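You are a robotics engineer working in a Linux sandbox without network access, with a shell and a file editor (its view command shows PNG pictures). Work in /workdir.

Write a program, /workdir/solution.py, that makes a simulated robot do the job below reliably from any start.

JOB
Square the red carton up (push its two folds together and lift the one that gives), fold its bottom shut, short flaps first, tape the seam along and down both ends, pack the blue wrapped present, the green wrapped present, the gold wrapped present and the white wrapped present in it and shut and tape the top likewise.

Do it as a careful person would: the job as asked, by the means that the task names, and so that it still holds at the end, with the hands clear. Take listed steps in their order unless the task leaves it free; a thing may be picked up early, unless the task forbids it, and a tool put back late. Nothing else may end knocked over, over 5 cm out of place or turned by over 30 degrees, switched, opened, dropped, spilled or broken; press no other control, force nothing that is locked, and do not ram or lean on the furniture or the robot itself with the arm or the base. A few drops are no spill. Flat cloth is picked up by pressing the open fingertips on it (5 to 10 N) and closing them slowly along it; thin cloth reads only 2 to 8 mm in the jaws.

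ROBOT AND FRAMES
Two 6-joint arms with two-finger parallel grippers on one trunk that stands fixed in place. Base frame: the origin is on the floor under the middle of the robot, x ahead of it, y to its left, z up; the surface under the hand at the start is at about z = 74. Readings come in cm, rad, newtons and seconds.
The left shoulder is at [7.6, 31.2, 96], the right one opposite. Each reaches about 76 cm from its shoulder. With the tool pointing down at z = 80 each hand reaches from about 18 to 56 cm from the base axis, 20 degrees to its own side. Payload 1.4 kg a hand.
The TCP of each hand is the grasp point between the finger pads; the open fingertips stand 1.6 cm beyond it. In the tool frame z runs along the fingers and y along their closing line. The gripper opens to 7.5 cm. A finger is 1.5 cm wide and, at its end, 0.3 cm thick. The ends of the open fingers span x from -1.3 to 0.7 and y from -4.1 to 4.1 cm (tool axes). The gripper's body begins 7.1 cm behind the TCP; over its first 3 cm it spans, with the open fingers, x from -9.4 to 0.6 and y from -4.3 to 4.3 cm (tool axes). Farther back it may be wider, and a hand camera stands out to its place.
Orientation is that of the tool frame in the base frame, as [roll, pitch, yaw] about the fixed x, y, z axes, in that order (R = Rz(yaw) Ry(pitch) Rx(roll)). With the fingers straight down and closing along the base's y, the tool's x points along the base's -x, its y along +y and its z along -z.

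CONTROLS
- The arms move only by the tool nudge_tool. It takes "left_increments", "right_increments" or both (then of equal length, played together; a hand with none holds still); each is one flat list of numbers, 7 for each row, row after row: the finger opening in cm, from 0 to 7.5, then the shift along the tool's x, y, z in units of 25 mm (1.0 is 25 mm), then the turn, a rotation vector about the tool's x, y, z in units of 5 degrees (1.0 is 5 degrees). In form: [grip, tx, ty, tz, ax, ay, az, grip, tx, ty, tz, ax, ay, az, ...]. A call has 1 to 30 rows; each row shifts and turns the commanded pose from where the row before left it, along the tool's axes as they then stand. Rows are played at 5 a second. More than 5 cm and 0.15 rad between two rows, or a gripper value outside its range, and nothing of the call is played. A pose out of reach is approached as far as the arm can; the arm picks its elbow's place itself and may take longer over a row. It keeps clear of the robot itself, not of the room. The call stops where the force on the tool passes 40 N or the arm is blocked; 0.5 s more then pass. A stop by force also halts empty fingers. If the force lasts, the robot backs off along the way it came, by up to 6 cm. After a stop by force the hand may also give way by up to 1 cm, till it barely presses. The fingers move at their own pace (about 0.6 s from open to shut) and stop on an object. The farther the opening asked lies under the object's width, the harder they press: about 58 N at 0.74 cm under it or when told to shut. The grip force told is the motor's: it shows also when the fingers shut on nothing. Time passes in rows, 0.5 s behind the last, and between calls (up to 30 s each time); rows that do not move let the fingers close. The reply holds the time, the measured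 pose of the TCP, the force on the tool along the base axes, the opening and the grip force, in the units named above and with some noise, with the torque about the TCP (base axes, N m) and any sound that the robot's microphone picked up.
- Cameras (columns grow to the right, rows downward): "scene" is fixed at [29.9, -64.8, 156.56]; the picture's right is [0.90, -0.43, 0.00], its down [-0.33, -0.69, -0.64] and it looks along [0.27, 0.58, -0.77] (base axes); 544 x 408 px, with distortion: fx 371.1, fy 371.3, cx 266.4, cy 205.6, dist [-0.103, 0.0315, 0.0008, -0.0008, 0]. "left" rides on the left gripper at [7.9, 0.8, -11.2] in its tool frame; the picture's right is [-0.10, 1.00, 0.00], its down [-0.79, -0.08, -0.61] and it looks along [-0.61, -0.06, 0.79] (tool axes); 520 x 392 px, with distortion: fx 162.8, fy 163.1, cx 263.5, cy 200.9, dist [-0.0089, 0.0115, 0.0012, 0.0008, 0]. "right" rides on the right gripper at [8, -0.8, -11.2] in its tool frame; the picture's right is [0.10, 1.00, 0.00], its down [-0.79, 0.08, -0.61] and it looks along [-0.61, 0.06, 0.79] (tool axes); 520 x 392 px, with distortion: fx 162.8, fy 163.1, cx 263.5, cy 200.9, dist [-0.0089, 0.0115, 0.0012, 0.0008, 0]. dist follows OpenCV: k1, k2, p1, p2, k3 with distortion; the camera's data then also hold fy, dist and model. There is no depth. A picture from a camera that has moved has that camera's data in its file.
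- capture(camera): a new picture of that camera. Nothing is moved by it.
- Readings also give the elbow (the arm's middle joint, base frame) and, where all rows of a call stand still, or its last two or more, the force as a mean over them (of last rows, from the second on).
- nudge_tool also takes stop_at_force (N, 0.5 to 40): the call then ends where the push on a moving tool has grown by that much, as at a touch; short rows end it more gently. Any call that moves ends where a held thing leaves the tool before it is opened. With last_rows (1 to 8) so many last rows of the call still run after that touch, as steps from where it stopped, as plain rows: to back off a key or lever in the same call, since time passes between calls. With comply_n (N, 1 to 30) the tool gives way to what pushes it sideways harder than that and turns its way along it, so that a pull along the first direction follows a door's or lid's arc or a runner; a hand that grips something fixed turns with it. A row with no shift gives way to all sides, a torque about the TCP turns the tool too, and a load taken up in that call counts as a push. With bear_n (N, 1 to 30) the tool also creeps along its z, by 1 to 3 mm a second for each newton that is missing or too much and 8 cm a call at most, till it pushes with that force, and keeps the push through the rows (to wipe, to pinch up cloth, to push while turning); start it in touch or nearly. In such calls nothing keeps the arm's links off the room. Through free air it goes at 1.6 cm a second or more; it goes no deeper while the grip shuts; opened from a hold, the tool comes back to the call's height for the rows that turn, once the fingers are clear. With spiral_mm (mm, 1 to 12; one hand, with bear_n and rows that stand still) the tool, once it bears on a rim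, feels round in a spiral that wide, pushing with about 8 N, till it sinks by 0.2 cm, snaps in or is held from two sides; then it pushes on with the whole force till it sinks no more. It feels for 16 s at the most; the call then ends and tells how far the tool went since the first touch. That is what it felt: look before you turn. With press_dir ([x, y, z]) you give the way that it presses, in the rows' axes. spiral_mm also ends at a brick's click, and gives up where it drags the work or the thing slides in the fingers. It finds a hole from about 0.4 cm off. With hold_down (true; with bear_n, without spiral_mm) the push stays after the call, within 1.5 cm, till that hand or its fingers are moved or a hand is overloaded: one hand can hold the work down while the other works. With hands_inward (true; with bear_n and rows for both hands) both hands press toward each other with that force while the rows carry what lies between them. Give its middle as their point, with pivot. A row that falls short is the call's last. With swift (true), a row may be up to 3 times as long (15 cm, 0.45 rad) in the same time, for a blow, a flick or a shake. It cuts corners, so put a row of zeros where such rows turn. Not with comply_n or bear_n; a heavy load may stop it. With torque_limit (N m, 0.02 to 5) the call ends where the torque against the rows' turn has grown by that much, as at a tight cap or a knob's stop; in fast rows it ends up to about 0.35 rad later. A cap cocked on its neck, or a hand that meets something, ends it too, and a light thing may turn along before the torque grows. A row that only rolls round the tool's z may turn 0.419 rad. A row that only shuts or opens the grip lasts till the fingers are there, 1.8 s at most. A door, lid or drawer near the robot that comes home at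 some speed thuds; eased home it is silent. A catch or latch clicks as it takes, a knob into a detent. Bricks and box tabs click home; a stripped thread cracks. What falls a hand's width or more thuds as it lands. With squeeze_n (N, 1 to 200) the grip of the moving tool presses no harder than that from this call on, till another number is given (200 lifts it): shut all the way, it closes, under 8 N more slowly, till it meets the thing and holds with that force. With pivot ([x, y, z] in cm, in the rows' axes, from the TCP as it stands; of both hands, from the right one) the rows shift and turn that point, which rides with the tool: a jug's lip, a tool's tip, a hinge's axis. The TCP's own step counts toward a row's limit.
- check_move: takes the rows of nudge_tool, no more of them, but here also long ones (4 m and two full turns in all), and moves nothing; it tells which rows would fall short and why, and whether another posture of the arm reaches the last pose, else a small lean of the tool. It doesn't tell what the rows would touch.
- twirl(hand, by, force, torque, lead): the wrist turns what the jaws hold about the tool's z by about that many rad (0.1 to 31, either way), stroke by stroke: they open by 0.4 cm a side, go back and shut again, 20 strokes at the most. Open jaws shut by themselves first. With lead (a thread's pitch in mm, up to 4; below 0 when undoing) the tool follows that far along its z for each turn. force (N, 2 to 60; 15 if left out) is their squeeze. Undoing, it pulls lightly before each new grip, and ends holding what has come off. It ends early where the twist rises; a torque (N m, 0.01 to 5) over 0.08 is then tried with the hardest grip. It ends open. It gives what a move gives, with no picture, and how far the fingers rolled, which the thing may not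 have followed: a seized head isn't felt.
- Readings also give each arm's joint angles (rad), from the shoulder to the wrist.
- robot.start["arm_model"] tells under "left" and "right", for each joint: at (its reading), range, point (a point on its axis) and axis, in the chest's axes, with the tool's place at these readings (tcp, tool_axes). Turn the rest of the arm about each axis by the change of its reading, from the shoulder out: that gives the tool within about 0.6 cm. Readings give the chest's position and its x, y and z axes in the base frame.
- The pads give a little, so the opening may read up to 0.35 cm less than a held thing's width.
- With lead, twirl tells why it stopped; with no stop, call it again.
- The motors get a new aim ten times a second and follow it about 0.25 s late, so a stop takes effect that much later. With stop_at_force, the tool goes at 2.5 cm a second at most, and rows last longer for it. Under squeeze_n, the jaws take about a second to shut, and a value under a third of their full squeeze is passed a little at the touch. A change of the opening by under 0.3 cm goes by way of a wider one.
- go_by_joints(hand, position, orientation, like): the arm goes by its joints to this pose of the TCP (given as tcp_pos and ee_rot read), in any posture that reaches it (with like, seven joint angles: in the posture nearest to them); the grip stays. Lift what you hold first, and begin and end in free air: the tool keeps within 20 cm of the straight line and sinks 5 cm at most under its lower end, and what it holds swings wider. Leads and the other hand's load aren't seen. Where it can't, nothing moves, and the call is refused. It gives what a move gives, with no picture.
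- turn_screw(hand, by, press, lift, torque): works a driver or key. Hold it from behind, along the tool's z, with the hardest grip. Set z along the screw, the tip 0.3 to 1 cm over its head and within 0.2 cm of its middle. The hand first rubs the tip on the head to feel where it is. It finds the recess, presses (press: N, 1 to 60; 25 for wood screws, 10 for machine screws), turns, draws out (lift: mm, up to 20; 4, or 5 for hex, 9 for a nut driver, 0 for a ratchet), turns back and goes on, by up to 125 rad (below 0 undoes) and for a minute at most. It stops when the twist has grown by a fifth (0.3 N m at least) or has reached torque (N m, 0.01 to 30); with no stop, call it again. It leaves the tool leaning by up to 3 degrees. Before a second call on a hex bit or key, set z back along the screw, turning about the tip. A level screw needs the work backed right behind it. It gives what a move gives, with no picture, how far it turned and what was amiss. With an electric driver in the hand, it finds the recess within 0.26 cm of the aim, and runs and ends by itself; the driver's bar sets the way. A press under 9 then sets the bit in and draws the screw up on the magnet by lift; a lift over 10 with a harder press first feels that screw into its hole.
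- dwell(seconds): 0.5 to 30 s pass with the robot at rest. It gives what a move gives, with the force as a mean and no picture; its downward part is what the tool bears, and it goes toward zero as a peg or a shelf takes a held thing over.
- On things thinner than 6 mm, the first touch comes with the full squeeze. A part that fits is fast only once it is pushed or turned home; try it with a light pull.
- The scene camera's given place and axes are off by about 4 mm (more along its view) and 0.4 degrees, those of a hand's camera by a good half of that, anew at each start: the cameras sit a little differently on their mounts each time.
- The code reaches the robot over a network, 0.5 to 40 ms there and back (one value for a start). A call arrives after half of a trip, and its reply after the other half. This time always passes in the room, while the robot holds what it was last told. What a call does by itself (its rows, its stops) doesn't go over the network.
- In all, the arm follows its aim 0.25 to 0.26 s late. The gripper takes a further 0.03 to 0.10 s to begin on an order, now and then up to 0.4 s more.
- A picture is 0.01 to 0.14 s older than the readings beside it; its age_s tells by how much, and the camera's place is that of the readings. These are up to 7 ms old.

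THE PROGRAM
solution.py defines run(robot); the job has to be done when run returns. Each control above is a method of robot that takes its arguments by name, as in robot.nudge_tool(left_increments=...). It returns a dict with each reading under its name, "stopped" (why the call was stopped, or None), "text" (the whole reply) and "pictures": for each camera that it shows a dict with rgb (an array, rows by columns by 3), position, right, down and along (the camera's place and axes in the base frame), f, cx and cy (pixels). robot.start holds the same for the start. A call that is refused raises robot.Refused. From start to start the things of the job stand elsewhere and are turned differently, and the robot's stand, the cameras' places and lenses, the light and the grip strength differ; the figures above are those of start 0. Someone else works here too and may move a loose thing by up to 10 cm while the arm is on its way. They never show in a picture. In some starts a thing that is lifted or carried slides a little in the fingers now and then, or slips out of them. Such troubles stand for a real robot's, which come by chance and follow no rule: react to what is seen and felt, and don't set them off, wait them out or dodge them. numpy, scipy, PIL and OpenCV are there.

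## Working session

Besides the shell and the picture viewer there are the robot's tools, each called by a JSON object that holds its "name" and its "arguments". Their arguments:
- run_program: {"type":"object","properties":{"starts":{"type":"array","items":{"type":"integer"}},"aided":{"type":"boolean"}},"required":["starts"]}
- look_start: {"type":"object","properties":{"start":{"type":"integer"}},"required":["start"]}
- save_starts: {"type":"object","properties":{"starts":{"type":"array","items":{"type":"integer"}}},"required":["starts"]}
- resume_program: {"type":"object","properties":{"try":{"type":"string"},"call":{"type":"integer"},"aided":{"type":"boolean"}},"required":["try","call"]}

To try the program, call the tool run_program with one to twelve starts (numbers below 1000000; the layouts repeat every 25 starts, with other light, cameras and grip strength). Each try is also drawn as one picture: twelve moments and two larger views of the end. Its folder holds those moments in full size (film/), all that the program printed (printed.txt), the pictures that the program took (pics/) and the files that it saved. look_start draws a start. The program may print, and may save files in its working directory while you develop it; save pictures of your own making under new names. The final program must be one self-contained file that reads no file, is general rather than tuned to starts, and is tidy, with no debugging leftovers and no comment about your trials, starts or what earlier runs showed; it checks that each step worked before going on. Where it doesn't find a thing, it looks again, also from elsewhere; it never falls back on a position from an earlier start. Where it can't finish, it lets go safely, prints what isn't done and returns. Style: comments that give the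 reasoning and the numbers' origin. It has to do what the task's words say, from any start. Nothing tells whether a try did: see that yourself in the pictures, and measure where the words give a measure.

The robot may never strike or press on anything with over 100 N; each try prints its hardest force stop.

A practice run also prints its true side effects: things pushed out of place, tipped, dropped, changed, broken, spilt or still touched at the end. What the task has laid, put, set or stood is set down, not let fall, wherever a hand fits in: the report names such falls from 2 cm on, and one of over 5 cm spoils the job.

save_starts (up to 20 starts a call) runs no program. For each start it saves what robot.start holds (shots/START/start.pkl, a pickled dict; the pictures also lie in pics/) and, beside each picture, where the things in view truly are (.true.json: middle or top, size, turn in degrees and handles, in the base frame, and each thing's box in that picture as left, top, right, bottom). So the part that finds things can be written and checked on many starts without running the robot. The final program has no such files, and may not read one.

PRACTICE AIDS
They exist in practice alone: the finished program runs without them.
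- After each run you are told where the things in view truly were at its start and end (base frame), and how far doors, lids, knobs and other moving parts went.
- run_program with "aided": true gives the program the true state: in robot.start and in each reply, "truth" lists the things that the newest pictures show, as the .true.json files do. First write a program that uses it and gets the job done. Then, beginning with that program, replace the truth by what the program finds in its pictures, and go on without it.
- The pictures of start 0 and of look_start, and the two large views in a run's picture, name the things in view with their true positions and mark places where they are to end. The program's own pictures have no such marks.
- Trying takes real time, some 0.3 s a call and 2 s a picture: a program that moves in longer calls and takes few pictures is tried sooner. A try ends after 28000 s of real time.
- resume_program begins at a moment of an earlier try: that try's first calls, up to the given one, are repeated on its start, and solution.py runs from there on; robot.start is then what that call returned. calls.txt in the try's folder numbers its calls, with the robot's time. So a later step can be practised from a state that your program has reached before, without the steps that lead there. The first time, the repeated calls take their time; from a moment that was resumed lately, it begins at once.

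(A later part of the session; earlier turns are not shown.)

{"name": "run_program", "arguments": {"starts": [100,101,102,103,104,105,106,107,108,109,110,111], "aided": true}}

```text
start 100: the program ran to its end; ended at 5 s after 7 calls; force stops 0; side effects: none; picture: runs/043_start100/film.png
truly, at the start (base frame, cm): red carton middle [48.7, -10.9, 74.2], turned -76.0 degrees; wrapped present middle [49.8, 21.9, 75.9], turned 5.0 degrees; red carton inside top [44.4, -12.0, 82.3], turned -76.0 degrees; wrapped present middle [35.5, 23.5, 76.0], turned 139.0 degrees; wrapped present middle [60.2, 10.0, 75.7], turned -127.0 degrees; wrapped present middle [62.8, 22.3, 76.0], turned -41.0 degrees; red carton left bottom flap middle [39.5, -10.1, 74.8], turned to 0.0 degrees (shut 90.0, open 0.0); red carton front bottom flap middle [39.8, -13.1, 74.2], turned to 0.0 degrees (shut 90.0, open 0.0); red carton left wall middle [48.0, -8.0, 74.8], turned to 2.0 degrees (shut 90.0, open 0.0); red carton back bottom flap middle [43.6, -28.6, 75.1], turned to 0.0 degrees (shut 90.0, open 0.0); red carton left top flap middle [56.5, -5.9, 74.8], turned to 0.0 degrees (shut 90.0, open 0.0); red carton front top flap middle [57.6, -8.7, 74.2], turned to 0.0 degrees (shut 90.0, open 0.0); red carton back wall middle [52.5, -26.4, 75.1], turned to 178.0 degrees (shut 90.0, open 0.0); red carton back top flap middle [61.4, -24.3, 75.1], turned to 0.0 degrees (shut 90.0, open 0.0)
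truly, at the end (base frame, cm): red carton middle [48.7, -10.9, 74.2], turned -76.0 degrees; wrapped present middle [49.8, 21.9, 75.9], turned 5.0 degrees; red carton inside top [44.4, -12.0, 82.3], turned -76.0 degrees; wrapped present middle [35.5, 23.5, 76.0], turned 139.0 degrees; wrapped present middle [60.2, 10.0, 75.7], turned -127.0 degrees; wrapped present middle [62.8, 22.3, 76.0], turned -41.0 degrees; red carton left bottom flap middle [39.5, -10.1, 74.8], turned to 0.0 degrees (shut 90.0, open 0.0); red carton left wall middle [48.0, -8.0, 74.8], turned to 2.0 degrees (shut 90.0, open 0.0); blue tape gun middle [51.7, -50.6, 76.9], turned 10.0 degrees; red carton front bottom flap middle [39.8, -13.1, 74.2], turned to 0.0 degrees (shut 90.0, open 0.0); red carton left top flap middle [56.5, -5.9, 74.8], turned to 0.0 degrees (shut 90.0, open 0.0); red carton front top flap middle [57.6, -8.7, 74.2], turned to 0.0 degrees (shut 90.0, open 0.0); red carton back bottom flap middle [43.6, -28.6, 75.1], turned to 0.0 degrees (shut 90.0, open 0.0); red carton back wall middle [52.5, -26.4, 75.1], turned to 178.0 degrees (shut 90.0, open 0.0); red carton back top flap middle [61.4, -24.3, 75.1], turned to 0.0 degrees (shut 90.0, open 0.0)
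truly, parts that move: red carton left bottom flap turns from 90 (shut) to 0 (open) degrees: 0 at the start, 0 to 0 on the way, 0 at the end; red carton front bottom flap turns from 90 (shut) to 0 (open) degrees: 0 at the start, 0 to 0 on the way, 0 at the end; red carton left wall turns from 90 (shut) to 0 (open) degrees: 2 at the start, 2 to 2 on the way, 2 at the end; red carton back bottom flap turns from 90 (shut) to 0 (open) degrees: 0 at the start, 0 to 0 on the way, 0 at the end; red carton left top flap turns from 90 (shut) to 0 (open) degrees: 0 at the start, 0 to 0 on the way, 0 at the end; red carton front top flap turns from 90 (shut) to 0 (open) degrees: 0 at the start, 0 to 0 on the way, 0 at the end; red carton back wall turns from 90 (shut) to 0 (open) degrees: 178 at the start, 178 to 178 on the way, 178 at the end; red carton back top flap turns from 90 (shut) to 0 (open) degrees: 0 at the start, 0 to 0 on the way, 0 at the end

start 101: the program ran to its end; ended at 5 s after 7 calls; force stops 0; side effects: none; picture: runs/043_start101/film.png
truly, at the start (base frame, cm): red carton middle [49.6, -23.3, 74.2], turned -78.0 degrees; wrapped present middle [36.0, 3.9, 75.9], turned -14.0 degrees; red carton inside top [45.2, -24.3, 82.3], turned -78.0 degrees; wrapped present middle [36.9, 16.5, 76.0], turned -100.0 degrees; wrapped present middle [53.6, 11.4, 75.7], turned 150.0 degrees; wrapped present middle [49.3, 0.7, 76.0], turned 114.0 degrees; red carton left bottom flap middle [40.4, -22.2, 74.8], turned to 0.0 degrees (shut 90.0, open 0.0); red carton front bottom flap middle [40.7, -25.2, 74.2], turned to 0.0 degrees (shut 90.0, open 0.0); red carton left wall middle [49.0, -20.4, 74.8], turned to 2.0 degrees (shut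 90.0, open 0.0); red carton back bottom flap middle [44.0, -40.9, 75.1], turned to 0.0 degrees (shut 90.0, open 0.0); red carton left top flap middle [57.5, -18.6, 74.8], turned to 0.0 degrees (shut 90.0, open 0.0); red carton back wall middle [52.9, -39.0, 75.1], turned to 178.0 degrees (shut 90.0, open 0.0); red carton front top flap middle [58.5, -21.5, 74.2], turned to 0.0 degrees (shut 90.0, open 0.0); kettle switch middle [63.8, 51.3, 85.8], turned to 0.0 degrees (shut 0.0, open 14.0); red carton back top flap middle [61.8, -37.1, 75.1], turned to 0.0 degrees (shut 90.0, open 0.0)
truly, at the end (base frame, cm): red carton middle [49.6, -23.3, 74.2], turned -78.0 degrees; wrapped present middle [36.0, 3.9, 75.9], turned -14.0 degrees; red carton inside top [45.2, -24.3, 82.3], turned -78.0 degrees; wrapped present middle [36.9, 16.5, 76.0], turned -100.0 degrees; wrapped present middle [53.6, 11.4, 75.7], turned 150.0 degrees; wrapped present middle [49.3, 0.7, 76.0], turned 114.0 degrees; red carton back bottom flap middle [44.0, -40.9, 75.1], turned to 0.0 degrees (shut 90.0, open 0.0); red carton back wall middle [52.9, -39.0, 75.1], turned to 178.0 degrees (shut 90.0, open 0.0); blue tape gun middle [59.6, -57.8, 76.9], turned -5.0 degrees; red carton left wall middle [49.0, -20.4, 74.8], turned to 2.0 degrees (shut 90.0, open 0.0); red carton left bottom flap middle [40.4, -22.2, 74.8], turned to 0.0 degrees (shut 90.0, open 0.0); red carton front bottom flap middle [40.7, -25.2, 74.2], turned to 0.0 degrees (shut 90.0, open 0.0); red carton back top flap middle [61.8, -37.1, 75.1], turned to 0.0 degrees (shut 90.0, open 0.0); red carton left top flap middle [57.5, -18.6, 74.8], turned to 0.0 degrees (shut 90.0, open 0.0); red carton front top flap middle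 [58.5, -21.5, 74.2], turned to 0.0 degrees (shut 90.0, open 0.0)
truly, parts that move: red carton left bottom flap turns from 90 (shut) to 0 (open) degrees: 0 at the start, 0 to 0 on the way, 0 at the end; red carton front bottom flap turns from 90 (shut) to 0 (open) degrees: 0 at the start, 0 to 0 on the way, 0 at the end; red carton left wall turns from 90 (shut) to 0 (open) degrees: 2 at the start, 2 to 2 on the way, 2 at the end; red carton back bottom flap turns from 90 (shut) to 0 (open) degrees: 0 at the start, 0 to 0 on the way, 0 at the end; red carton left top flap turns from 90 (shut) to 0 (open) degrees: 0 at the start, 0 to 0 on the way, 0 at the end; red carton back wall turns from 90 (shut) to 0 (open) degrees: 178 at the start, 178 to 178 on the way, 178 at the end; red carton front top flap turns from 90 (shut) to 0 (open) degrees: 0 at the start, 0 to 0 on the way, 0 at the end; kettle switch turns from 0 (shut) to 14 (open) degrees: 0 at the start, 0 to 0 on the way, 0 at the end

start 102: the program ran to its end; ended at 4 s after 7 calls; force stops 0; side effects: none; picture: runs/043_start102/film.png
truly, at the start (base frame, cm): red carton middle [41.1, -20.9, 74.2], turned -91.0 degrees; wrapped present middle [37.3, -0.7, 75.9], turned -33.0 degrees; red carton inside top [36.6, -20.8, 82.3], turned -91.0 degrees; wrapped present middle [33.7, 12.0, 76.0], turned -153.0 degrees; wrapped present middle [50.9, 1.8, 75.7], turned -153.0 degrees; wrapped present middle [43.7, 12.9, 76.0], turned 90.0 degrees; red carton left bottom flap middle [32.4, -17.7, 74.8], turned to 0.0 degrees (shut 90.0, open 0.0); red carton front bottom flap middle [31.9, -20.8, 74.2], turned to 0.0 degrees (shut 90.0, open 0.0); red carton left wall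 middle [41.1, -17.9, 74.8], turned to 2.0 degrees (shut 90.0, open 0.0); red carton back bottom flap middle [31.7, -36.7, 75.1], turned to 0.0 degrees (shut 90.0, open 0.0); red carton left top flap middle [49.8, -18.0, 74.8], turned to 0.0 degrees (shut 90.0, open 0.0); red carton back wall middle [40.8, -36.9, 75.1], turned to 178.0 degrees (shut 90.0, open 0.0); red carton front top flap middle [50.2, -21.1, 74.2], turned to 0.0 degrees (shut 90.0, open 0.0); red carton back top flap middle [49.9, -37.0, 75.1], turned to 0.0 degrees (shut 90.0, open 0.0); carton leaflet middle [73.6, -18.3, 87.3], turned -103.0 degrees; blue tape gun middle [48.3, -57.9, 76.9], turned 14.0 degrees
truly, at the end (base frame, cm): red carton middle [41.1, -20.9, 74.2], turned -91.0 degrees; wrapped present middle [37.3, -0.7, 75.9], turned -33.0 degrees; red carton inside top [36.6, -20.8, 82.3], turned -91.0 degrees; wrapped present middle [33.7, 12.0, 76.0], turned -153.0 degrees; wrapped present middle [50.9, 1.8, 75.7], turned -153.0 degrees; wrapped present middle [43.7, 12.9, 76.0], turned 90.0 degrees; blue tape gun middle [48.3, -57.9, 76.9], turned 14.0 degrees; red carton back wall middle [40.8, -36.9, 75.1], turned to 178.0 degrees (shut 90.0, open 0.0); red carton back bottom flap middle [31.7, -36.7, 75.1], turned to 0.0 degrees (shut 90.0, open 0.0); red carton back top flap middle [49.9, -37.0, 75.1], turned to 0.0 degrees (shut 90.0, open 0.0); red carton left wall middle [41.1, -17.9, 74.8], turned to 2.0 degrees (shut 90.0, open 0.0); red carton left bottom flap middle [32.4, -17.7, 74.8], turned to 0.0 degrees (shut 90.0, open 0.0); red carton left top flap middle [49.8, -18.0, 74.8], turned to 0.0 degrees (shut 90.0, open 0.0); red carton front bottom flap middle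 [31.9, -20.8, 74.2], turned to 0.0 degrees (shut 90.0, open 0.0); red carton front top flap middle [50.2, -21.1, 74.2], turned to 0.0 degrees (shut 90.0, open 0.0); carton leaflet middle [73.6, -18.3, 87.3], turned -103.0 degrees
truly, parts that move: red carton left bottom flap turns from 90 (shut) to 0 (open) degrees: 0 at the start, 0 to 0 on the way, 0 at the end; red carton front bottom flap turns from 90 (shut) to 0 (open) degrees: 0 at the start, 0 to 0 on the way, 0 at the end; red carton left wall turns from 90 (shut) to 0 (open) degrees: 2 at the start, 2 to 2 on the way, 2 at the end; red carton back bottom flap turns from 90 (shut) to 0 (open) degrees: 0 at the start, 0 to 0 on the way, 0 at the end; red carton left top flap turns from 90 (shut) to 0 (open) degrees: 0 at the start, 0 to 0 on the way, 0 at the end; red carton back wall turns from 90 (shut) to 0 (open) degrees: 178 at the start, 178 to 178 on the way, 178 at the end; red carton front top flap turns from 90 (shut) to 0 (open) degrees: 0 at the start, 0 to 0 on the way, 0 at the end; red carton back top flap turns from 90 (shut) to 0 (open) degrees: 0 at the start, 0 to 0 on the way, 0 at the end

start 103: the program ran to its end; ended at 5 s after 7 calls; force stops 0; side effects: none; picture: runs/043_start103/film.png
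truly, at the start (base frame, cm): red carton middle [48.0, -26.7, 74.2], turned -70.0 degrees; wrapped present middle [43.3, -3.2, 75.9], turned -150.0 degrees; red carton inside top [43.8, -28.3, 82.3], turned -70.0 degrees; wrapped present middle [38.3, 9.2, 76.0], turned 70.0 degrees; wrapped present middle [58.7, -3.5, 75.7], turned 132.0 degrees; wrapped present middle [62.5, 6.4, 76.0], turned 14.0 degrees; red carton left bottom flap middle [38.7, -26.9, 74.8], turned to 0.0 degrees (shut 90.0, open 0.0); red carton front bottom flap middle [39.4, -29.9, 74.2], turned to 0.0 degrees (shut 90.0, open 0.0); red carton left wall middle [46.9, -23.9, 74.8], turned to 2.0 degrees (shut 90.0, open 0.0); red carton back bottom flap middle [45.0, -44.9, 75.1], turned to 0.0 degrees (shut 90.0, open 0.0); red carton left top flap middle [55.1, -20.9, 74.8], turned to 0.0 degrees (shut 90.0, open 0.0); red carton front top flap middle [56.5, -23.6, 74.2], turned to 0.0 degrees (shut 90.0, open 0.0); red carton back wall middle [53.5, -41.7, 75.1], turned to 178.0 degrees (shut 90.0, open 0.0); kettle switch middle [68.8, 41.3, 85.8], turned to 0.0 degrees (shut 0.0, open 14.0); red carton back top flap middle [62.1, -38.6, 75.1], turned to 0.0 degrees (shut 90.0, open 0.0)
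truly, at the end (base frame, cm): red carton middle [48.0, -26.7, 74.2], turned -70.0 degrees; wrapped present middle [43.3, -3.2, 75.9], turned -150.0 degrees; red carton inside top [43.8, -28.3, 82.3], turned -70.0 degrees; wrapped present middle [38.3, 9.2, 76.0], turned 70.0 degrees; wrapped present middle [58.7, -3.5, 75.7], turned 132.0 degrees; wrapped present middle [62.5, 6.4, 76.0], turned 14.0 degrees; red carton back bottom flap middle [45.0, -44.9, 75.1], turned to 0.0 degrees (shut 90.0, open 0.0); red carton back wall middle [53.5, -41.7, 75.1], turned to 178.0 degrees (shut 90.0, open 0.0); red carton front bottom flap middle [39.4, -29.9, 74.2], turned to 0.0 degrees (shut 90.0, open 0.0); red carton left bottom flap middle [38.7, -26.9, 74.8], turned to 0.0 degrees (shut 90.0, open 0.0); red carton back top flap middle [62.1, -38.6, 75.1], turned to 0.0 degrees (shut 90.0, open 0.0); red carton left wall middle [46.9, -23.9, 74.8], turned to 2.0 degrees (shut 90.0, open 0.0); red carton left top flap middle [55.1, -20.9, 74.8], turned to 0.0 degrees (shut 90.0, open 0.0); blue tape gun middle [62.2, -66.0, 76.9], turned 0.0 degrees; red carton front top flap middle [56.5, -23.6, 74.2], turned to 0.0 degrees (shut 90.0, open 0.0)
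truly, parts that move: red carton left bottom flap turns from 90 (shut) to 0 (open) degrees: 0 at the start, 0 to 0 on the way, 0 at the end; red carton front bottom flap turns from 90 (shut) to 0 (open) degrees: 0 at the start, 0 to 0 on the way, 0 at the end; red carton left wall turns from 90 (shut) to 0 (open) degrees: 2 at the start, 2 to 2 on the way, 2 at the end; red carton back bottom flap turns from 90 (shut) to 0 (open) degrees: 0 at the start, 0 to 0 on the way, 0 at the end; red carton left top flap turns from 90 (shut) to 0 (open) degrees: 0 at the start, 0 to 0 on the way, 0 at the end; red carton front top flap turns from 90 (shut) to 0 (open) degrees: 0 at the start, 0 to 0 on the way, 0 at the end; red carton back wall turns from 90 (shut) to 0 (open) degrees: 178 at the start, 178 to 178 on the way, 178 at the end; kettle switch turns from 0 (shut) to 14 (open) degrees: 0 at the start, 0 to 0 on the way, 0 at the end

start 104: the program ran to its end; ended at 5 s after 7 calls; force stops 0; side effects: none; picture: runs/043_start104/film.png
truly, at the start (base frame, cm): red carton middle [43.0, -10.6, 74.2], turned -72.0 degrees; wrapped present middle [44.4, 10.9, 75.9], turned -89.0 degrees; red carton inside top [38.8, -12.0, 82.3], turned -72.0 degrees; wrapped present middle [50.4, 22.9, 76.0], turned -18.0 degrees; wrapped present middle [56.5, 9.6, 75.7], turned 159.0 degrees; wrapped present middle [63.3, 22.3, 76.0], turned 132.0 degrees; red carton left bottom flap middle [33.8, -10.5, 74.8], turned to 0.0 degrees (shut 90.0, open 0.0); red carton front bottom flap middle [34.3, -13.4, 74.2], turned to 0.0 degrees (shut 90.0, open 0.0); red carton left wall middle [42.1, -7.7, 74.8], turned to 2.0 degrees (shut 90.0, open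 0.0); red carton back bottom flap middle [39.3, -28.6, 75.1], turned to 0.0 degrees (shut 90.0, open 0.0); red carton back wall middle [48.0, -25.8, 75.1], turned to 178.0 degrees (shut 90.0, open 0.0); red carton left top flap middle [50.4, -5.0, 74.8], turned to 0.0 degrees (shut 90.0, open 0.0); red carton front top flap middle [51.7, -7.7, 74.2], turned to 0.0 degrees (shut 90.0, open 0.0); red carton back top flap middle [56.7, -22.9, 75.1], turned to 0.0 degrees (shut 90.0, open 0.0)
truly, at the end (base frame, cm): red carton middle [43.0, -10.6, 74.2], turned -72.0 degrees; wrapped present middle [44.4, 10.9, 75.9], turned -89.0 degrees; red carton inside top [38.8, -12.0, 82.3], turned -72.0 degrees; wrapped present middle [50.4, 22.9, 76.0], turned -18.0 degrees; wrapped present middle [56.5, 9.6, 75.7], turned 159.0 degrees; wrapped present middle [63.3, 22.3, 76.0], turned 132.0 degrees; red carton left wall middle [42.1, -7.7, 74.8], turned to 2.0 degrees (shut 90.0, open 0.0); blue tape gun middle [51.7, -49.0, 76.9], turned 15.0 degrees; red carton left top flap middle [50.4, -5.0, 74.8], turned to 0.0 degrees (shut 90.0, open 0.0); red carton left bottom flap middle [33.8, -10.5, 74.8], turned to 0.0 degrees (shut 90.0, open 0.0); red carton front top flap middle [51.7, -7.7, 74.2], turned to 0.0 degrees (shut 90.0, open 0.0); red carton front bottom flap middle [34.3, -13.4, 74.2], turned to 0.0 degrees (shut 90.0, open 0.0); red carton back bottom flap middle [39.3, -28.6, 75.1], turned to 0.0 degrees (shut 90.0, open 0.0); red carton back wall middle [48.0, -25.8, 75.1], turned to 178.0 degrees (shut 90.0, open 0.0); red carton back top flap middle [56.7, -22.9, 75.1], turned to 0.0 degrees (shut 90.0, open 0.0)
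truly, parts that move: red carton left bottom flap turns from 90 (shut) to 0 (open) degrees: 0 at the start, 0 to 0 on the way, 0 at the end; red carton front bottom flap turns from 90 (shut) to 0 (open) degrees: 0 at the start, 0 to 0 on the way, 0 at the end; red carton left wall turns from 90 (shut) to 0 (open) degrees: 2 at the start, 2 to 2 on the way, 2 at the end; red carton back bottom flap turns from 90 (shut) to 0 (open) degrees: 0 at the start, 0 to 0 on the way, 0 at the end; red carton back wall turns from 90 (shut) to 0 (open) degrees: 178 at the start, 178 to 178 on the way, 178 at the end; red carton left top flap turns from 90 (shut) to 0 (open) degrees: 0 at the start, 0 to 0 on the way, 0 at the end; red carton front top flap turns from 90 (shut) to 0 (open) degrees: 0 at the start, 0 to 0 on the way, 0 at the end; red carton back top flap turns from 90 (shut) to 0 (open) degrees: 0 at the start, 0 to 0 on the way, 0 at the end

start 105: the program ran to its end; ended at 5 s after 7 calls; force stops 0; side effects: none; picture: runs/043_start105/film.png
truly, at the start (base frame, cm): red carton middle [45.2, -28.3, 74.2], turned 13.0 degrees; wrapped present middle [39.5, 0.1, 75.9], turned 180.0 degrees; red carton inside top [46.2, -32.6, 82.3], turned 13.0 degrees; wrapped present middle [41.0, 8.2, 76.0], turned -7.0 degrees; wrapped present middle [52.5, -2.9, 75.7], turned -92.0 degrees; wrapped present middle [62.5, 6.4, 76.0], turned 169.0 degrees; red carton left wall middle [42.3, -29.0, 74.8], turned to 2.0 degrees (shut 90.0, open 0.0); red carton left bottom flap middle [44.3, -37.5, 74.8], turned to 0.0 degrees (shut 90.0, open 0.0); red carton left top flap middle [40.3, -20.4, 74.8], turned to 0.0 degrees (shut 90.0,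 open 0.0); red carton front bottom flap middle [47.3, -37.2, 74.2], turned to 0.0 degrees (shut 90.0, open 0.0); red carton front top flap middle [43.2, -19.4, 74.2], turned to 0.0 degrees (shut 90.0, open 0.0); red carton back wall middle [60.8, -24.6, 75.1], turned to 178.0 degrees (shut 90.0, open 0.0); red carton back bottom flap middle [62.9, -33.5, 75.1], turned to 0.0 degrees (shut 90.0, open 0.0); red carton back top flap middle [58.7, -15.8, 75.1], turned to 0.0 degrees (shut 90.0, open 0.0); red carton right top flap middle [61.8, -15.5, 74.5], turned to -0.0 degrees (shut 90.0, open 0.0); kettle switch middle [68.8, 41.3, 85.8], turned to 0.0 degrees (shut 0.0, open 14.0)
truly, at the end (base frame, cm): red carton middle [45.2, -28.3, 74.2], turned 13.0 degrees; wrapped present middle [39.5, 0.1, 75.9], turned 180.0 degrees; red carton inside top [46.2, -32.6, 82.3], turned 13.0 degrees; wrapped present middle [41.0, 8.2, 76.0], turned -7.0 degrees; wrapped present middle [52.5, -2.9, 75.7], turned -92.0 degrees; wrapped present middle [62.5, 6.4, 76.0], turned 169.0 degrees; red carton left bottom flap middle [44.3, -37.5, 74.8], turned to 0.0 degrees (shut 90.0, open 0.0); red carton front bottom flap middle [47.3, -37.2, 74.2], turned to 0.0 degrees (shut 90.0, open 0.0); red carton left wall middle [42.3, -29.0, 74.8], turned to 2.0 degrees (shut 90.0, open 0.0); red carton front top flap middle [43.2, -19.4, 74.2], turned to 0.0 degrees (shut 90.0, open 0.0); red carton left top flap middle [40.3, -20.4, 74.8], turned to 0.0 degrees (shut 90.0, open 0.0); red carton back top flap middle [58.7, -15.8, 75.1], turned to 0.0 degrees (shut 90.0, open 0.0); blue tape gun middle [60.1, -67.0, 76.9], turned -3.0 degrees; red carton right top flap middle [61.8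, -15.5, 74.5], turned to -0.0 degrees (shut 90.0, open 0.0); red carton back bottom flap middle [62.9, -33.5, 75.1], turned to 0.0 degrees (shut 90.0, open 0.0); red carton back wall middle [60.8, -24.6, 75.1], turned to 178.0 degrees (shut 90.0, open 0.0)
truly, parts that move: red carton left wall turns from 90 (shut) to 0 (open) degrees: 2 at the start, 2 to 2 on the way, 2 at the end; red carton left bottom flap turns from 90 (shut) to 0 (open) degrees: 0 at the start, 0 to 0 on the way, 0 at the end; red carton left top flap turns from 90 (shut) to 0 (open) degrees: 0 at the start, 0 to 0 on the way, 0 at the end; red carton front bottom flap turns from 90 (shut) to 0 (open) degrees: 0 at the start, 0 to 0 on the way, 0 at the end; red carton front top flap turns from 90 (shut) to 0 (open) degrees: 0 at the start, 0 to 0 on the way, 0 at the end; red carton back wall turns from 90 (shut) to 0 (open) degrees: 178 at the start, 178 to 178 on the way, 178 at the end; red carton back bottom flap turns from 90 (shut) to 0 (open) degrees: 0 at the start, 0 to 0 on the way, 0 at the end; red carton back top flap turns from 90 (shut) to 0 (open) degrees: 0 at the start, 0 to 0 on the way, 0 at the end

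start 106: the program ran to its end; ended at 4 s after 7 calls; force stops 0; side effects: none; picture: runs/043_start106/film.png
truly, at the start (base frame, cm): wrapped present middle [35.7, 4.6, 75.9], turned 0.0 degrees; red carton inside top [45.3, -12.5, 82.3], turned -90.0 degrees; wrapped present middle [62.8, 18.5, 76.0], turned 109.0 degrees; wrapped present middle [48.6, 3.9, 75.7], turned 50.0 degrees; wrapped present middle [50.0, 16.1, 76.0], turned 162.0 degrees; red carton left bottom flap middle [41.1, -9.5, 74.8], turned to 0.0 degrees (shut 90.0, open 0.0); red carton front bottom flap middle [40.7, -12.5, 74.2], turned to 0.0 degrees (shut 90.0, open 0.0); red carton back bottom flap middle [40.7, -28.5, 75.1], turned to 0.0 degrees (shut 90.0, open 0.0); red carton left wall middle [49.8, -9.5, 74.8], turned to 2.0 degrees (shut 90.0, open 0.0); red carton right bottom flap middle [41.1, -31.5, 74.5], turned to -0.0 degrees (shut 90.0, open 0.0); red carton back wall middle [49.8, -28.5, 75.1], turned to 178.0 degrees (shut 90.0, open 0.0); red carton right wall middle [49.8, -31.5, 74.5], turned to 2.0 degrees (shut 90.0, open 0.0); red carton left top flap middle [58.5, -9.5, 74.8], turned to 0.0 degrees (shut 90.0, open 0.0); red carton front top flap middle [58.9, -12.5, 74.2], turned to 0.0 degrees (shut 90.0, open 0.0); red carton back top flap middle [58.9, -28.5, 75.1], turned to 0.0 degrees (shut 90.0, open 0.0)
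truly, at the end (base frame, cm): red carton middle [49.8, -12.5, 74.2], turned -90.0 degrees; wrapped present middle [35.7, 4.6, 75.9], turned 0.0 degrees; red carton inside top [45.3, -12.5, 82.3], turned -90.0 degrees; wrapped present middle [62.8, 18.5, 76.0], turned 109.0 degrees; wrapped present middle [48.6, 3.9, 75.7], turned 50.0 degrees; wrapped present middle [50.0, 16.1, 76.0], turned 162.0 degrees; red carton left bottom flap middle [41.1, -9.5, 74.8], turned to 0.0 degrees (shut 90.0, open 0.0); blue tape gun middle [51.7, -55.6, 76.9], turned 10.0 degrees; red carton left wall middle [49.8, -9.5, 74.8], turned to 2.0 degrees (shut 90.0, open 0.0); red carton front bottom flap middle [40.7, -12.5, 74.2], turned to 0.0 degrees (shut 90.0, open 0.0); red carton right bottom flap middle [41.1, -31.5, 74.5], turned to -0.0 degrees (shut 90.0, open 0.0); red carton left top flap middle [58.5, -9.5, 74.8], turned to 0.0 degrees (shut 90.0, open 0.0); red carton back bottom flap middle [40.7, -28.5, 75.1], turned to 0.0 degrees (shut 90.0, open 0.0); red carton right wall middle [49.8, -31.5, 74.5], turned to 2.0 degrees (shut 90.0, open 0.0); red carton back wall middle [49.8, -28.5, 75.1], turned to 178.0 degrees (shut 90.0, open 0.0); red carton front top flap middle [58.9, -12.5, 74.2], turned to 0.0 degrees (shut 90.0, open 0.0)
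truly, parts that move: red carton left bottom flap turns from 90 (shut) to 0 (open) degrees: 0 at the start, 0 to 0 on the way, 0 at the end; red carton front bottom flap turns from 90 (shut) to 0 (open) degrees: 0 at the start, 0 to 0 on the way, 0 at the end; red carton back bottom flap turns from 90 (shut) to 0 (open) degrees: 0 at the start, 0 to 0 on the way, 0 at the end; red carton left wall turns from 90 (shut) to 0 (open) degrees: 2 at the start, 2 to 2 on the way, 2 at the end; red carton right bottom flap turns from 90 (shut) to 0 (open) degrees: -0 at the start, -0 to -0 on the way, -0 at the end; red carton back wall turns from 90 (shut) to 0 (open) degrees: 178 at the start, 178 to 178 on the way, 178 at the end; red carton right wall turns from 90 (shut) to 0 (open) degrees: 2 at the start, 2 to 2 on the way, 2 at the end; red carton left top flap turns from 90 (shut) to 0 (open) degrees: 0 at the start, 0 to 0 on the way, 0 at the end

start 107: the program ran to its end; ended at 6 s after 7 calls; force stops 0; side effects: none; picture: runs/043_start107/film.png
truly, at the start (base frame, cm): red carton middle [34.7, -17.6, 74.2], turned -93.0 degrees; wrapped present middle [35.7, 4.8, 75.9], turned -113.0 degrees; red carton inside top [30.3, -17.4, 82.3], turned -93.0 degrees; wrapped present middle [34.6, 18.2, 76.0], turned 103.0 degrees; wrapped present middle [47.5, 6.3, 75.7], turned -84.0 degrees; wrapped present middle [52.3, 15.6, 76.0], turned 17.0 degrees; red carton left wall middle [34.9, -14.6, 74.8], turned to 2.0 degrees (shut 90.0, open 0.0); red carton left top flap middle [43.6, -15.1, 74.8], turned to 0.0 degrees (shut 90.0, open 0.0); red carton left bottom flap middle [26.2, -14.1, 74.8], turned to 0.0 degrees (shut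 90.0, open 0.0); red carton front top flap middle [43.8, -18.2, 74.2], turned to 0.0 degrees (shut 90.0, open 0.0); red carton front bottom flap middle [25.6, -17.1, 74.2], turned to 0.0 degrees (shut 90.0, open 0.0); kettle switch middle [58.8, 51.3, 85.8], turned to 0.0 degrees (shut 0.0, open 14.0); red carton back wall middle [33.8, -33.6, 75.1], turned to 178.0 degrees (shut 90.0, open 0.0); red carton back top flap middle [42.9, -34.1, 75.1], turned to 0.0 degrees (shut 90.0, open 0.0); red carton back bottom flap middle [24.7, -33.0, 75.1], turned to 0.0 degrees (shut 90.0, open 0.0); kettle middle [68.5, 53.7, 93.4], turned -90.0 degrees
truly, at the end (base frame, cm): red carton middle [34.7, -17.6, 74.2], turned -93.0 degrees; wrapped present middle [35.7, 4.8, 75.9], turned -113.0 degrees; red carton inside top [30.3, -17.4, 82.3], turned -93.0 degrees; wrapped present middle [34.6, 18.2, 76.0], turned 103.0 degrees; wrapped present middle [47.5, 6.3, 75.7], turned -84.0 degrees; wrapped present middle [52.3, 15.6, 76.0], turned 17.0 degrees; blue tape gun middle [53.9, -57.0, 76.9], turned -14.0 degrees; red carton back top flap middle [42.9, -34.1, 75.1], turned to 0.0 degrees (shut 90.0, open 0.0); red carton back wall middle [33.8, -33.6, 75.1], turned to 178.0 degrees (shut 90.0, open 0.0); red carton left top flap middle [43.6, -15.1, 74.8], turned to 0.0 degrees (shut 90.0, open 0.0); red carton left wall middle [34.9, -14.6, 74.8], turned to 2.0 degrees (shut 90.0, open 0.0); red carton left bottom flap middle [26.2, -14.1, 74.8], turned to 0.0 degrees (shut 90.0, open 0.0); red carton front top flap middle [43.8, -18.2, 74.2], turned to 0.0 degrees (shut 90.0, open 0.0); red carton back bottom flap middle [24.7, -33.0, 75.1], turned to 0.0 degrees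 (shut 90.0, open 0.0); red carton front bottom flap middle [25.6, -17.1, 74.2], turned to 0.0 degrees (shut 90.0, open 0.0); carton leaflet middle [68.0, -20.0, 87.3], turned -92.0 degrees
truly, parts that move: red carton left wall turns from 90 (shut) to 0 (open) degrees: 2 at the start, 2 to 2 on the way, 2 at the end; red carton left top flap turns from 90 (shut) to 0 (open) degrees: 0 at the start, 0 to 0 on the way, 0 at the end; red carton left bottom flap turns from 90 (shut) to 0 (open) degrees: 0 at the start, 0 to 0 on the way, 0 at the end; red carton front top flap turns from 90 (shut) to 0 (open) degrees: 0 at the start, 0 to 0 on the way, 0 at the end; red carton front bottom flap turns from 90 (shut) to 0 (open) degrees: 0 at the start, 0 to 0 on the way, 0 at the end; kettle switch turns from 0 (shut) to 14 (open) degrees: 0 at the start, 0 to 0 on the way, 0 at the end; red carton back wall turns from 90 (shut) to 0 (open) degrees: 178 at the start, 178 to 178 on the way, 178 at the end; red carton back top flap turns from 90 (shut) to 0 (open) degrees: 0 at the start, 0 to 0 on the way, 0 at the end

start 108: the program ran to its end; ended at 5 s after 7 calls; force stops 0; side effects: none; picture: runs/043_start108/film.png
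truly, at the start (base frame, cm): wrapped present middle [31.5, -6.7, 75.9], turned -56.0 degrees; red carton inside top [46.5, -16.2, 82.3], turned -124.0 degrees; wrapped present middle [42.6, 16.2, 76.0], turned -1.0 degrees; wrapped present middle [42.7, 6.8, 75.7], turned 23.0 degrees; wrapped present middle [60.7, 13.5, 76.0], turned -167.0 degrees; red carton back bottom flap middle [33.7, -26.8, 75.1], turned to 0.0 degrees (shut 90.0, open 0.0); red carton right bottom flap middle [32.3, -29.5, 74.5], turned to -0.0 degrees (shut 90.0, open 0.0); red carton front bottom flap middle [42.7, -13.6, 74.2], turned to 0.0 degrees (shut 90.0, open 0.0); red carton left bottom flap middle [44.7, -11.3, 74.8], turned to 0.0 degrees (shut 90.0, open 0.0); red carton back wall middle [41.2, -31.9, 75.1], turned to 178.0 degrees (shut 90.0, open 0.0); red carton right wall middle [39.5, -34.4, 74.5], turned to 2.0 degrees (shut 90.0, open 0.0); red carton left wall middle [51.9, -16.2, 74.8], turned to 2.0 degrees (shut 90.0, open 0.0); red carton back top flap middle [48.8, -37.1, 75.1], turned to 0.0 degrees (shut 90.0, open 0.0); red carton right top flap middle [46.7, -39.3, 74.5], turned to -0.0 degrees (shut 90.0, open 0.0); red carton front top flap middle [57.8, -23.9, 74.2], turned to 0.0 degrees (shut 90.0, open 0.0); red carton left top flap middle [59.1, -21.2, 74.8], turned to 0.0 degrees (shut 90.0, open 0.0)
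truly, at the end (base frame, cm): wrapped present middle [31.5, -6.7, 75.9], turned -56.0 degrees; red carton inside top [46.5, -16.2, 82.3], turned -124.0 degrees; wrapped present middle [42.6, 16.2, 76.0], turned -1.0 degrees; wrapped present middle [42.7, 6.8, 75.7], turned 23.0 degrees; wrapped present middle [60.7, 13.5, 76.0], turned -167.0 degrees; red carton left bottom flap middle [44.7, -11.3, 74.8], turned to 0.0 degrees (shut 90.0, open 0.0); red carton right top flap middle [46.7, -39.3, 74.5], turned to -0.0 degrees (shut 90.0, open 0.0); red carton front bottom flap middle [42.7, -13.6, 74.2], turned to 0.0 degrees (shut 90.0, open 0.0); red carton back top flap middle [48.8, -37.1, 75.1], turned to 0.0 degrees (shut 90.0, open 0.0); red carton right wall middle [39.5, -34.4, 74.5], turned to 2.0 degrees (shut 90.0, open 0.0); blue tape gun middle [55.5, -57.7, 76.9], turned 23.0 degrees; red carton back wall middle [41.2, -31.9, 75.1], turned to 178.0 degrees (shut 90.0, open 0.0); red carton left wall middle [51.9, -16.2, 74.8], turned to 2.0 degrees (shut 90.0, open 0.0); red carton right bottom flap middle [32.3, -29.5, 74.5], turned to -0.0 degrees (shut 90.0, open 0.0); red carton back bottom flap middle [33.7, -26.8, 75.1], turned to 0.0 degrees (shut 90.0, open 0.0); red carton left top flap middle [59.1, -21.2, 74.8], turned to 0.0 degrees (shut 90.0, open 0.0)
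truly, parts that move: red carton back bottom flap turns from 90 (shut) to 0 (open) degrees: 0 at the start, 0 to 0 on the way, 0 at the end; red carton right bottom flap turns from 90 (shut) to 0 (open) degrees: -0 at the start, -0 to -0 on the way, -0 at the end; red carton front bottom flap turns from 90 (shut) to 0 (open) degrees: 0 at the start, 0 to 0 on the way, 0 at the end; red carton left bottom flap turns from 90 (shut) to 0 (open) degrees: 0 at the start, 0 to 0 on the way, 0 at the end; red carton back wall turns from 90 (shut) to 0 (open) degrees: 178 at the start, 178 to 178 on the way, 178 at the end; red carton right wall turns from 90 (shut) to 0 (open) degrees: 2 at the start, 2 to 2 on the way, 2 at the end; red carton left wall turns from 90 (shut) to 0 (open) degrees: 2 at the start, 2 to 2 on the way, 2 at the end; red carton back top flap turns from 90 (shut) to 0 (open) degrees: 0 at the start, 0 to 0 on the way, 0 at the end

start 109: the program ran to its end; ended at 5 s after 7 calls; force stops 0; side effects: none; picture: runs/043_start109/film.png
truly, at the start (base frame, cm): red carton middle [43.4, -3.9, 74.2], turned -49.0 degrees; wrapped present middle [36.2, 18.9, 75.9], turned 5.0 degrees; red carton inside top [40.0, -6.9, 82.3], turned -49.0 degrees; wrapped present middle [33.4, 28.3, 76.0], turned -98.0 degrees; wrapped present middle [54.6, 26.7, 75.7], turned -165.0 degrees; wrapped present middle [58.3, 16.7, 76.0], turned -10.0 degrees; red carton left bottom flap middle [34.8, -7.4, 74.8], turned to 0.0 degrees (shut 90.0, open 0.0); red carton front bottom flap middle [36.5, -9.9, 74.2], turned to 0.0 degrees (shut 90.0, open 0.0); red carton left wall middle [41.4, -1.7, 74.8], turned to 2.0 degrees (shut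 90.0, open 0.0); red carton left top flap middle [48.0, 4.1, 74.8], turned to 0.0 degrees (shut 90.0, open 0.0); red carton front top flap middle [50.3, 2.1, 74.2], turned to 0.0 degrees (shut 90.0, open 0.0); red carton back bottom flap middle [47.0, -22.0, 75.1], turned to 0.0 degrees (shut 90.0, open 0.0); red carton back wall middle [53.9, -16.0, 75.1], turned to 178.0 degrees (shut 90.0, open 0.0); red carton back top flap middle [60.7, -10.0, 75.1], turned to 0.0 degrees (shut 90.0, open 0.0); blue tape gun middle [51.9, -36.0, 76.9], turned -15.0 degrees
truly, at the end (base frame, cm): red carton middle [43.4, -3.9, 74.2], turned -49.0 degrees; wrapped present middle [36.2, 18.9, 75.9], turned 5.0 degrees; red carton inside top [40.0, -6.9, 82.3], turned -49.0 degrees; wrapped present middle [33.4, 28.3, 76.0], turned -98.0 degrees; wrapped present middle [54.6, 26.7, 75.7], turned -165.0 degrees; wrapped present middle [58.3, 16.7, 76.0], turned -10.0 degrees; red carton left wall middle [41.4, -1.7, 74.8], turned to 2.0 degrees (shut 90.0, open 0.0); red carton left top flap middle [48.0, 4.1, 74.8], turned to 0.0 degrees (shut 90.0, open 0.0); red carton left bottom flap middle [34.8, -7.4, 74.8], turned to 0.0 degrees (shut 90.0, open 0.0); red carton front top flap middle [50.3, 2.1, 74.2], turned to 0.0 degrees (shut 90.0, open 0.0); red carton front bottom flap middle [36.5, -9.9, 74.2], turned to 0.0 degrees (shut 90.0, open 0.0); blue tape gun middle [51.9, -36.0, 76.9], turned -15.0 degrees; red carton back wall middle [53.9, -16.0, 75.1], turned to 178.0 degrees (shut 90.0, open 0.0); red carton back top flap middle [60.7, -10.0, 75.1], turned to 0.0 degrees (shut 90.0, open 0.0); red carton back bottom flap middle [47.0, -22.0, 75.1], turned to 0.0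 degrees (shut 90.0, open 0.0); red carton right bottom flap middle [49.2, -24.0, 74.5], turned to -0.0 degrees (shut 90.0, open 0.0)
truly, parts that move: red carton left bottom flap turns from 90 (shut) to 0 (open) degrees: 0 at the start, 0 to 0 on the way, 0 at the end; red carton front bottom flap turns from 90 (shut) to 0 (open) degrees: 0 at the start, 0 to 0 on the way, 0 at the end; red carton left wall turns from 90 (shut) to 0 (open) degrees: 2 at the start, 2 to 2 on the way, 2 at the end; red carton left top flap turns from 90 (shut) to 0 (open) degrees: 0 at the start, 0 to 0 on the way, 0 at the end; red carton front top flap turns from 90 (shut) to 0 (open) degrees: 0 at the start, 0 to 0 on the way, 0 at the end; red carton back bottom flap turns from 90 (shut) to 0 (open) degrees: 0 at the start, 0 to 0 on the way, 0 at the end; red carton back wall turns from 90 (shut) to 0 (open) degrees: 178 at the start, 178 to 178 on the way, 178 at the end; red carton back top flap turns from 90 (shut) to 0 (open) degrees: 0 at the start, 0 to 0 on the way, 0 at the end

start 110: the program ran to its end; ended at 4 s after 7 calls; force stops 0; side effects: none; picture: runs/043_start110/film.png
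truly, at the start (base frame, cm): red carton middle [49.2, -10.2, 74.2], turned -87.0 degrees; wrapped present middle [48.2, 12.7, 75.9], turned 171.0 degrees; red carton inside top [44.7, -10.4, 82.3], turned -88.0 degrees; wrapped present middle [44.8, 22.0, 76.0], turned 3.0 degrees; wrapped present middle [64.7, 12.4, 75.7], turned 130.0 degrees; wrapped present middle [60.0, 24.9, 76.0], turned 16.0 degrees; red carton left bottom flap middle [40.3, -7.6, 74.8], turned to 0.0 degrees (shut 90.0, open 0.0); red carton front bottom flap middle [40.1, -10.6, 74.2], turned to 0.0 degrees (shut 90.0, open 0.0); red carton back bottom flap middle [40.7, -26.6, 75.1], turned to 0.0 degrees (shut 90.0, open 0.0); red carton left wall middle [49.0, -7.2, 74.8], turned to 2.0 degrees (shut 90.0, open 0.0); red carton back wall middle [49.9, -26.2, 75.1], turned to 178.0 degrees (shut 90.0, open 0.0); red carton left top flap middle [57.8, -6.8, 74.8], turned to 0.0 degrees (shut 90.0, open 0.0); red carton front top flap middle [58.3, -9.8, 74.2], turned to 0.0 degrees (shut 90.0, open 0.0); red carton back top flap middle [59.0, -25.8, 75.1], turned to 0.0 degrees (shut 90.0, open 0.0)
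truly, at the end (base frame, cm): red carton middle [49.2, -10.2, 74.2], turned -87.0 degrees; wrapped present middle [48.2, 12.7, 75.9], turned 171.0 degrees; red carton inside top [44.7, -10.4, 82.3], turned -88.0 degrees; wrapped present middle [44.8, 22.0, 76.0], turned 3.0 degrees; wrapped present middle [64.7, 12.4, 75.7], turned 130.0 degrees; wrapped present middle [60.0, 24.9, 76.0], turned 16.0 degrees; red carton left bottom flap middle [40.3, -7.6, 74.8], turned to 0.0 degrees (shut 90.0, open 0.0); red carton left wall middle [49.0, -7.2, 74.8], turned to 2.0 degrees (shut 90.0, open 0.0); red carton front bottom flap middle [40.1, -10.6, 74.2], turned to 0.0 degrees (shut 90.0, open 0.0); blue tape gun middle [56.7, -50.6, 76.9], turned 10.0 degrees; red carton left top flap middle [57.8, -6.8, 74.8], turned to 0.0 degrees (shut 90.0, open 0.0); red carton front top flap middle [58.3, -9.8, 74.2], turned to 0.0 degrees (shut 90.0, open 0.0); red carton right bottom flap middle [41.3, -29.6, 74.5], turned to -0.0 degrees (shut 90.0, open 0.0); red carton back bottom flap middle [40.7, -26.6, 75.1], turned to 0.0 degrees (shut 90.0, open 0.0); red carton right wall middle [50.0, -29.2, 74.5], turned to 2.0 degrees (shut 90.0, open 0.0); red carton back wall middle [49.9, -26.2, 75.1], turned to 178.0 degrees (shut 90.0, open 0.0)
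truly, parts that move: red carton left bottom flap turns from 90 (shut) to 0 (open) degrees: 0 at the start, 0 to 0 on the way, 0 at the end; red carton front bottom flap turns from 90 (shut) to 0 (open) degrees: 0 at the start, 0 to 0 on the way, 0 at the end; red carton back bottom flap turns from 90 (shut) to 0 (open) degrees: 0 at the start, 0 to 0 on the way, 0 at the end; red carton left wall turns from 90 (shut) to 0 (open) degrees: 2 at the start, 2 to 2 on the way, 2 at the end; red carton back wall turns from 90 (shut) to 0 (open) degrees: 178 at the start, 178 to 178 on the way, 178 at the end; red carton left top flap turns from 90 (shut) to 0 (open) degrees: 0 at the start, 0 to 0 on the way, 0 at the end; red carton front top flap turns from 90 (shut) to 0 (open) degrees: 0 at the start, 0 to 0 on the way, 0 at the end; red carton back top flap turns from 90 (shut) to 0 (open) degrees: 0 at the start, 0 to 0 on the way, 0 at the end

start 111: the program ran to its end; ended at 5 s after 7 calls; force stops 0; side effects: none; picture: runs/043_start111/film.png
truly, at the start (base frame, cm): red carton middle [42.9, -13.1, 74.2], turned -87.0 degrees; wrapped present middle [49.3, 5.9, 75.9], turned 151.0 degrees; red carton inside top [38.5, -13.3, 82.3], turned -87.0 degrees; wrapped present middle [36.0, 5.9, 76.0], turned 113.0 degrees; wrapped present middle [64.2, 1.6, 75.7], turned -135.0 degrees; wrapped present middle [57.0, 16.1, 76.0], turned -164.0 degrees; red carton left bottom flap middle [34.1, -10.5, 74.8], turned to 0.0 degrees (shut 90.0, open 0.0); red carton front bottom flap middle [33.8, -13.6, 74.2], turned to 0.0 degrees (shut 90.0, open 0.0); red carton back bottom flap middle [34.6, -29.5, 75.1], turned to 0.0 degrees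 (shut 90.0, open 0.0); red carton left wall middle [42.8, -10.1, 74.8], turned to 2.0 degrees (shut 90.0, open 0.0); red carton back wall middle [43.7, -29.1, 75.1], turned to 178.0 degrees (shut 90.0, open 0.0); red carton left top flap middle [51.5, -9.7, 74.8], turned to 0.0 degrees (shut 90.0, open 0.0); red carton front top flap middle [52.1, -12.7, 74.2], turned to 0.0 degrees (shut 90.0, open 0.0); red carton back top flap middle [52.9, -28.6, 75.1], turned to 0.0 degrees (shut 90.0, open 0.0); kettle switch middle [68.8, 51.3, 85.8], turned to 0.0 degrees (shut 0.0, open 14.0)
truly, at the end (base frame, cm): red carton middle [42.9, -13.1, 74.2], turned -87.0 degrees; wrapped present middle [49.3, 5.9, 75.9], turned 151.0 degrees; red carton inside top [38.5, -13.3, 82.3], turned -87.0 degrees; wrapped present middle [36.0, 5.9, 76.0], turned 113.0 degrees; wrapped present middle [64.2, 1.6, 75.7], turned -135.0 degrees; wrapped present middle [57.0, 16.1, 76.0], turned -164.0 degrees; red carton left wall middle [42.8, -10.1, 74.8], turned to 2.0 degrees (shut 90.0, open 0.0); red carton left bottom flap middle [34.1, -10.5, 74.8], turned to 0.0 degrees (shut 90.0, open 0.0); red carton left top flap middle [51.5, -9.7, 74.8], turned to 0.0 degrees (shut 90.0, open 0.0); red carton front bottom flap middle [33.8, -13.6, 74.2], turned to 0.0 degrees (shut 90.0, open 0.0); red carton right bottom flap middle [35.2, -32.5, 74.5], turned to -0.0 degrees (shut 90.0, open 0.0); blue tape gun middle [58.1, -51.4, 76.9], turned 5.0 degrees; red carton right wall middle [43.9, -32.1, 74.5], turned to 2.0 degrees (shut 90.0, open 0.0); red carton front top flap middle [52.1, -12.7, 74.2], turned to 0.0 degrees (shut 90.0, open 0.0); red carton back bottom flap middle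 [34.6, -29.5, 75.1], turned to 0.0 degrees (shut 90.0, open 0.0); red carton back wall middle [43.7, -29.1, 75.1], turned to 178.0 degrees (shut 90.0, open 0.0)
truly, parts that move: red carton left bottom flap turns from 90 (shut) to 0 (open) degrees: 0 at the start, 0 to 0 on the way, 0 at the end; red carton front bottom flap turns from 90 (shut) to 0 (open) degrees: 0 at the start, 0 to 0 on the way, 0 at the end; red carton back bottom flap turns from 90 (shut) to 0 (open) degrees: 0 at the start, 0 to 0 on the way, 0 at the end; red carton left wall turns from 90 (shut) to 0 (open) degrees: 2 at the start, 2 to 2 on the way, 2 at the end; red carton back wall turns from 90 (shut) to 0 (open) degrees: 178 at the start, 178 to 178 on the way, 178 at the end; red carton left top flap turns from 90 (shut) to 0 (open) degrees: 0 at the start, 0 to 0 on the way, 0 at the end; red carton front top flap turns from 90 (shut) to 0 (open) degrees: 0 at the start, 0 to 0 on the way, 0 at the end; red carton back top flap turns from 90 (shut) to 0 (open) degrees: 0 at the start, 0 to 0 on the way, 0 at the end
```

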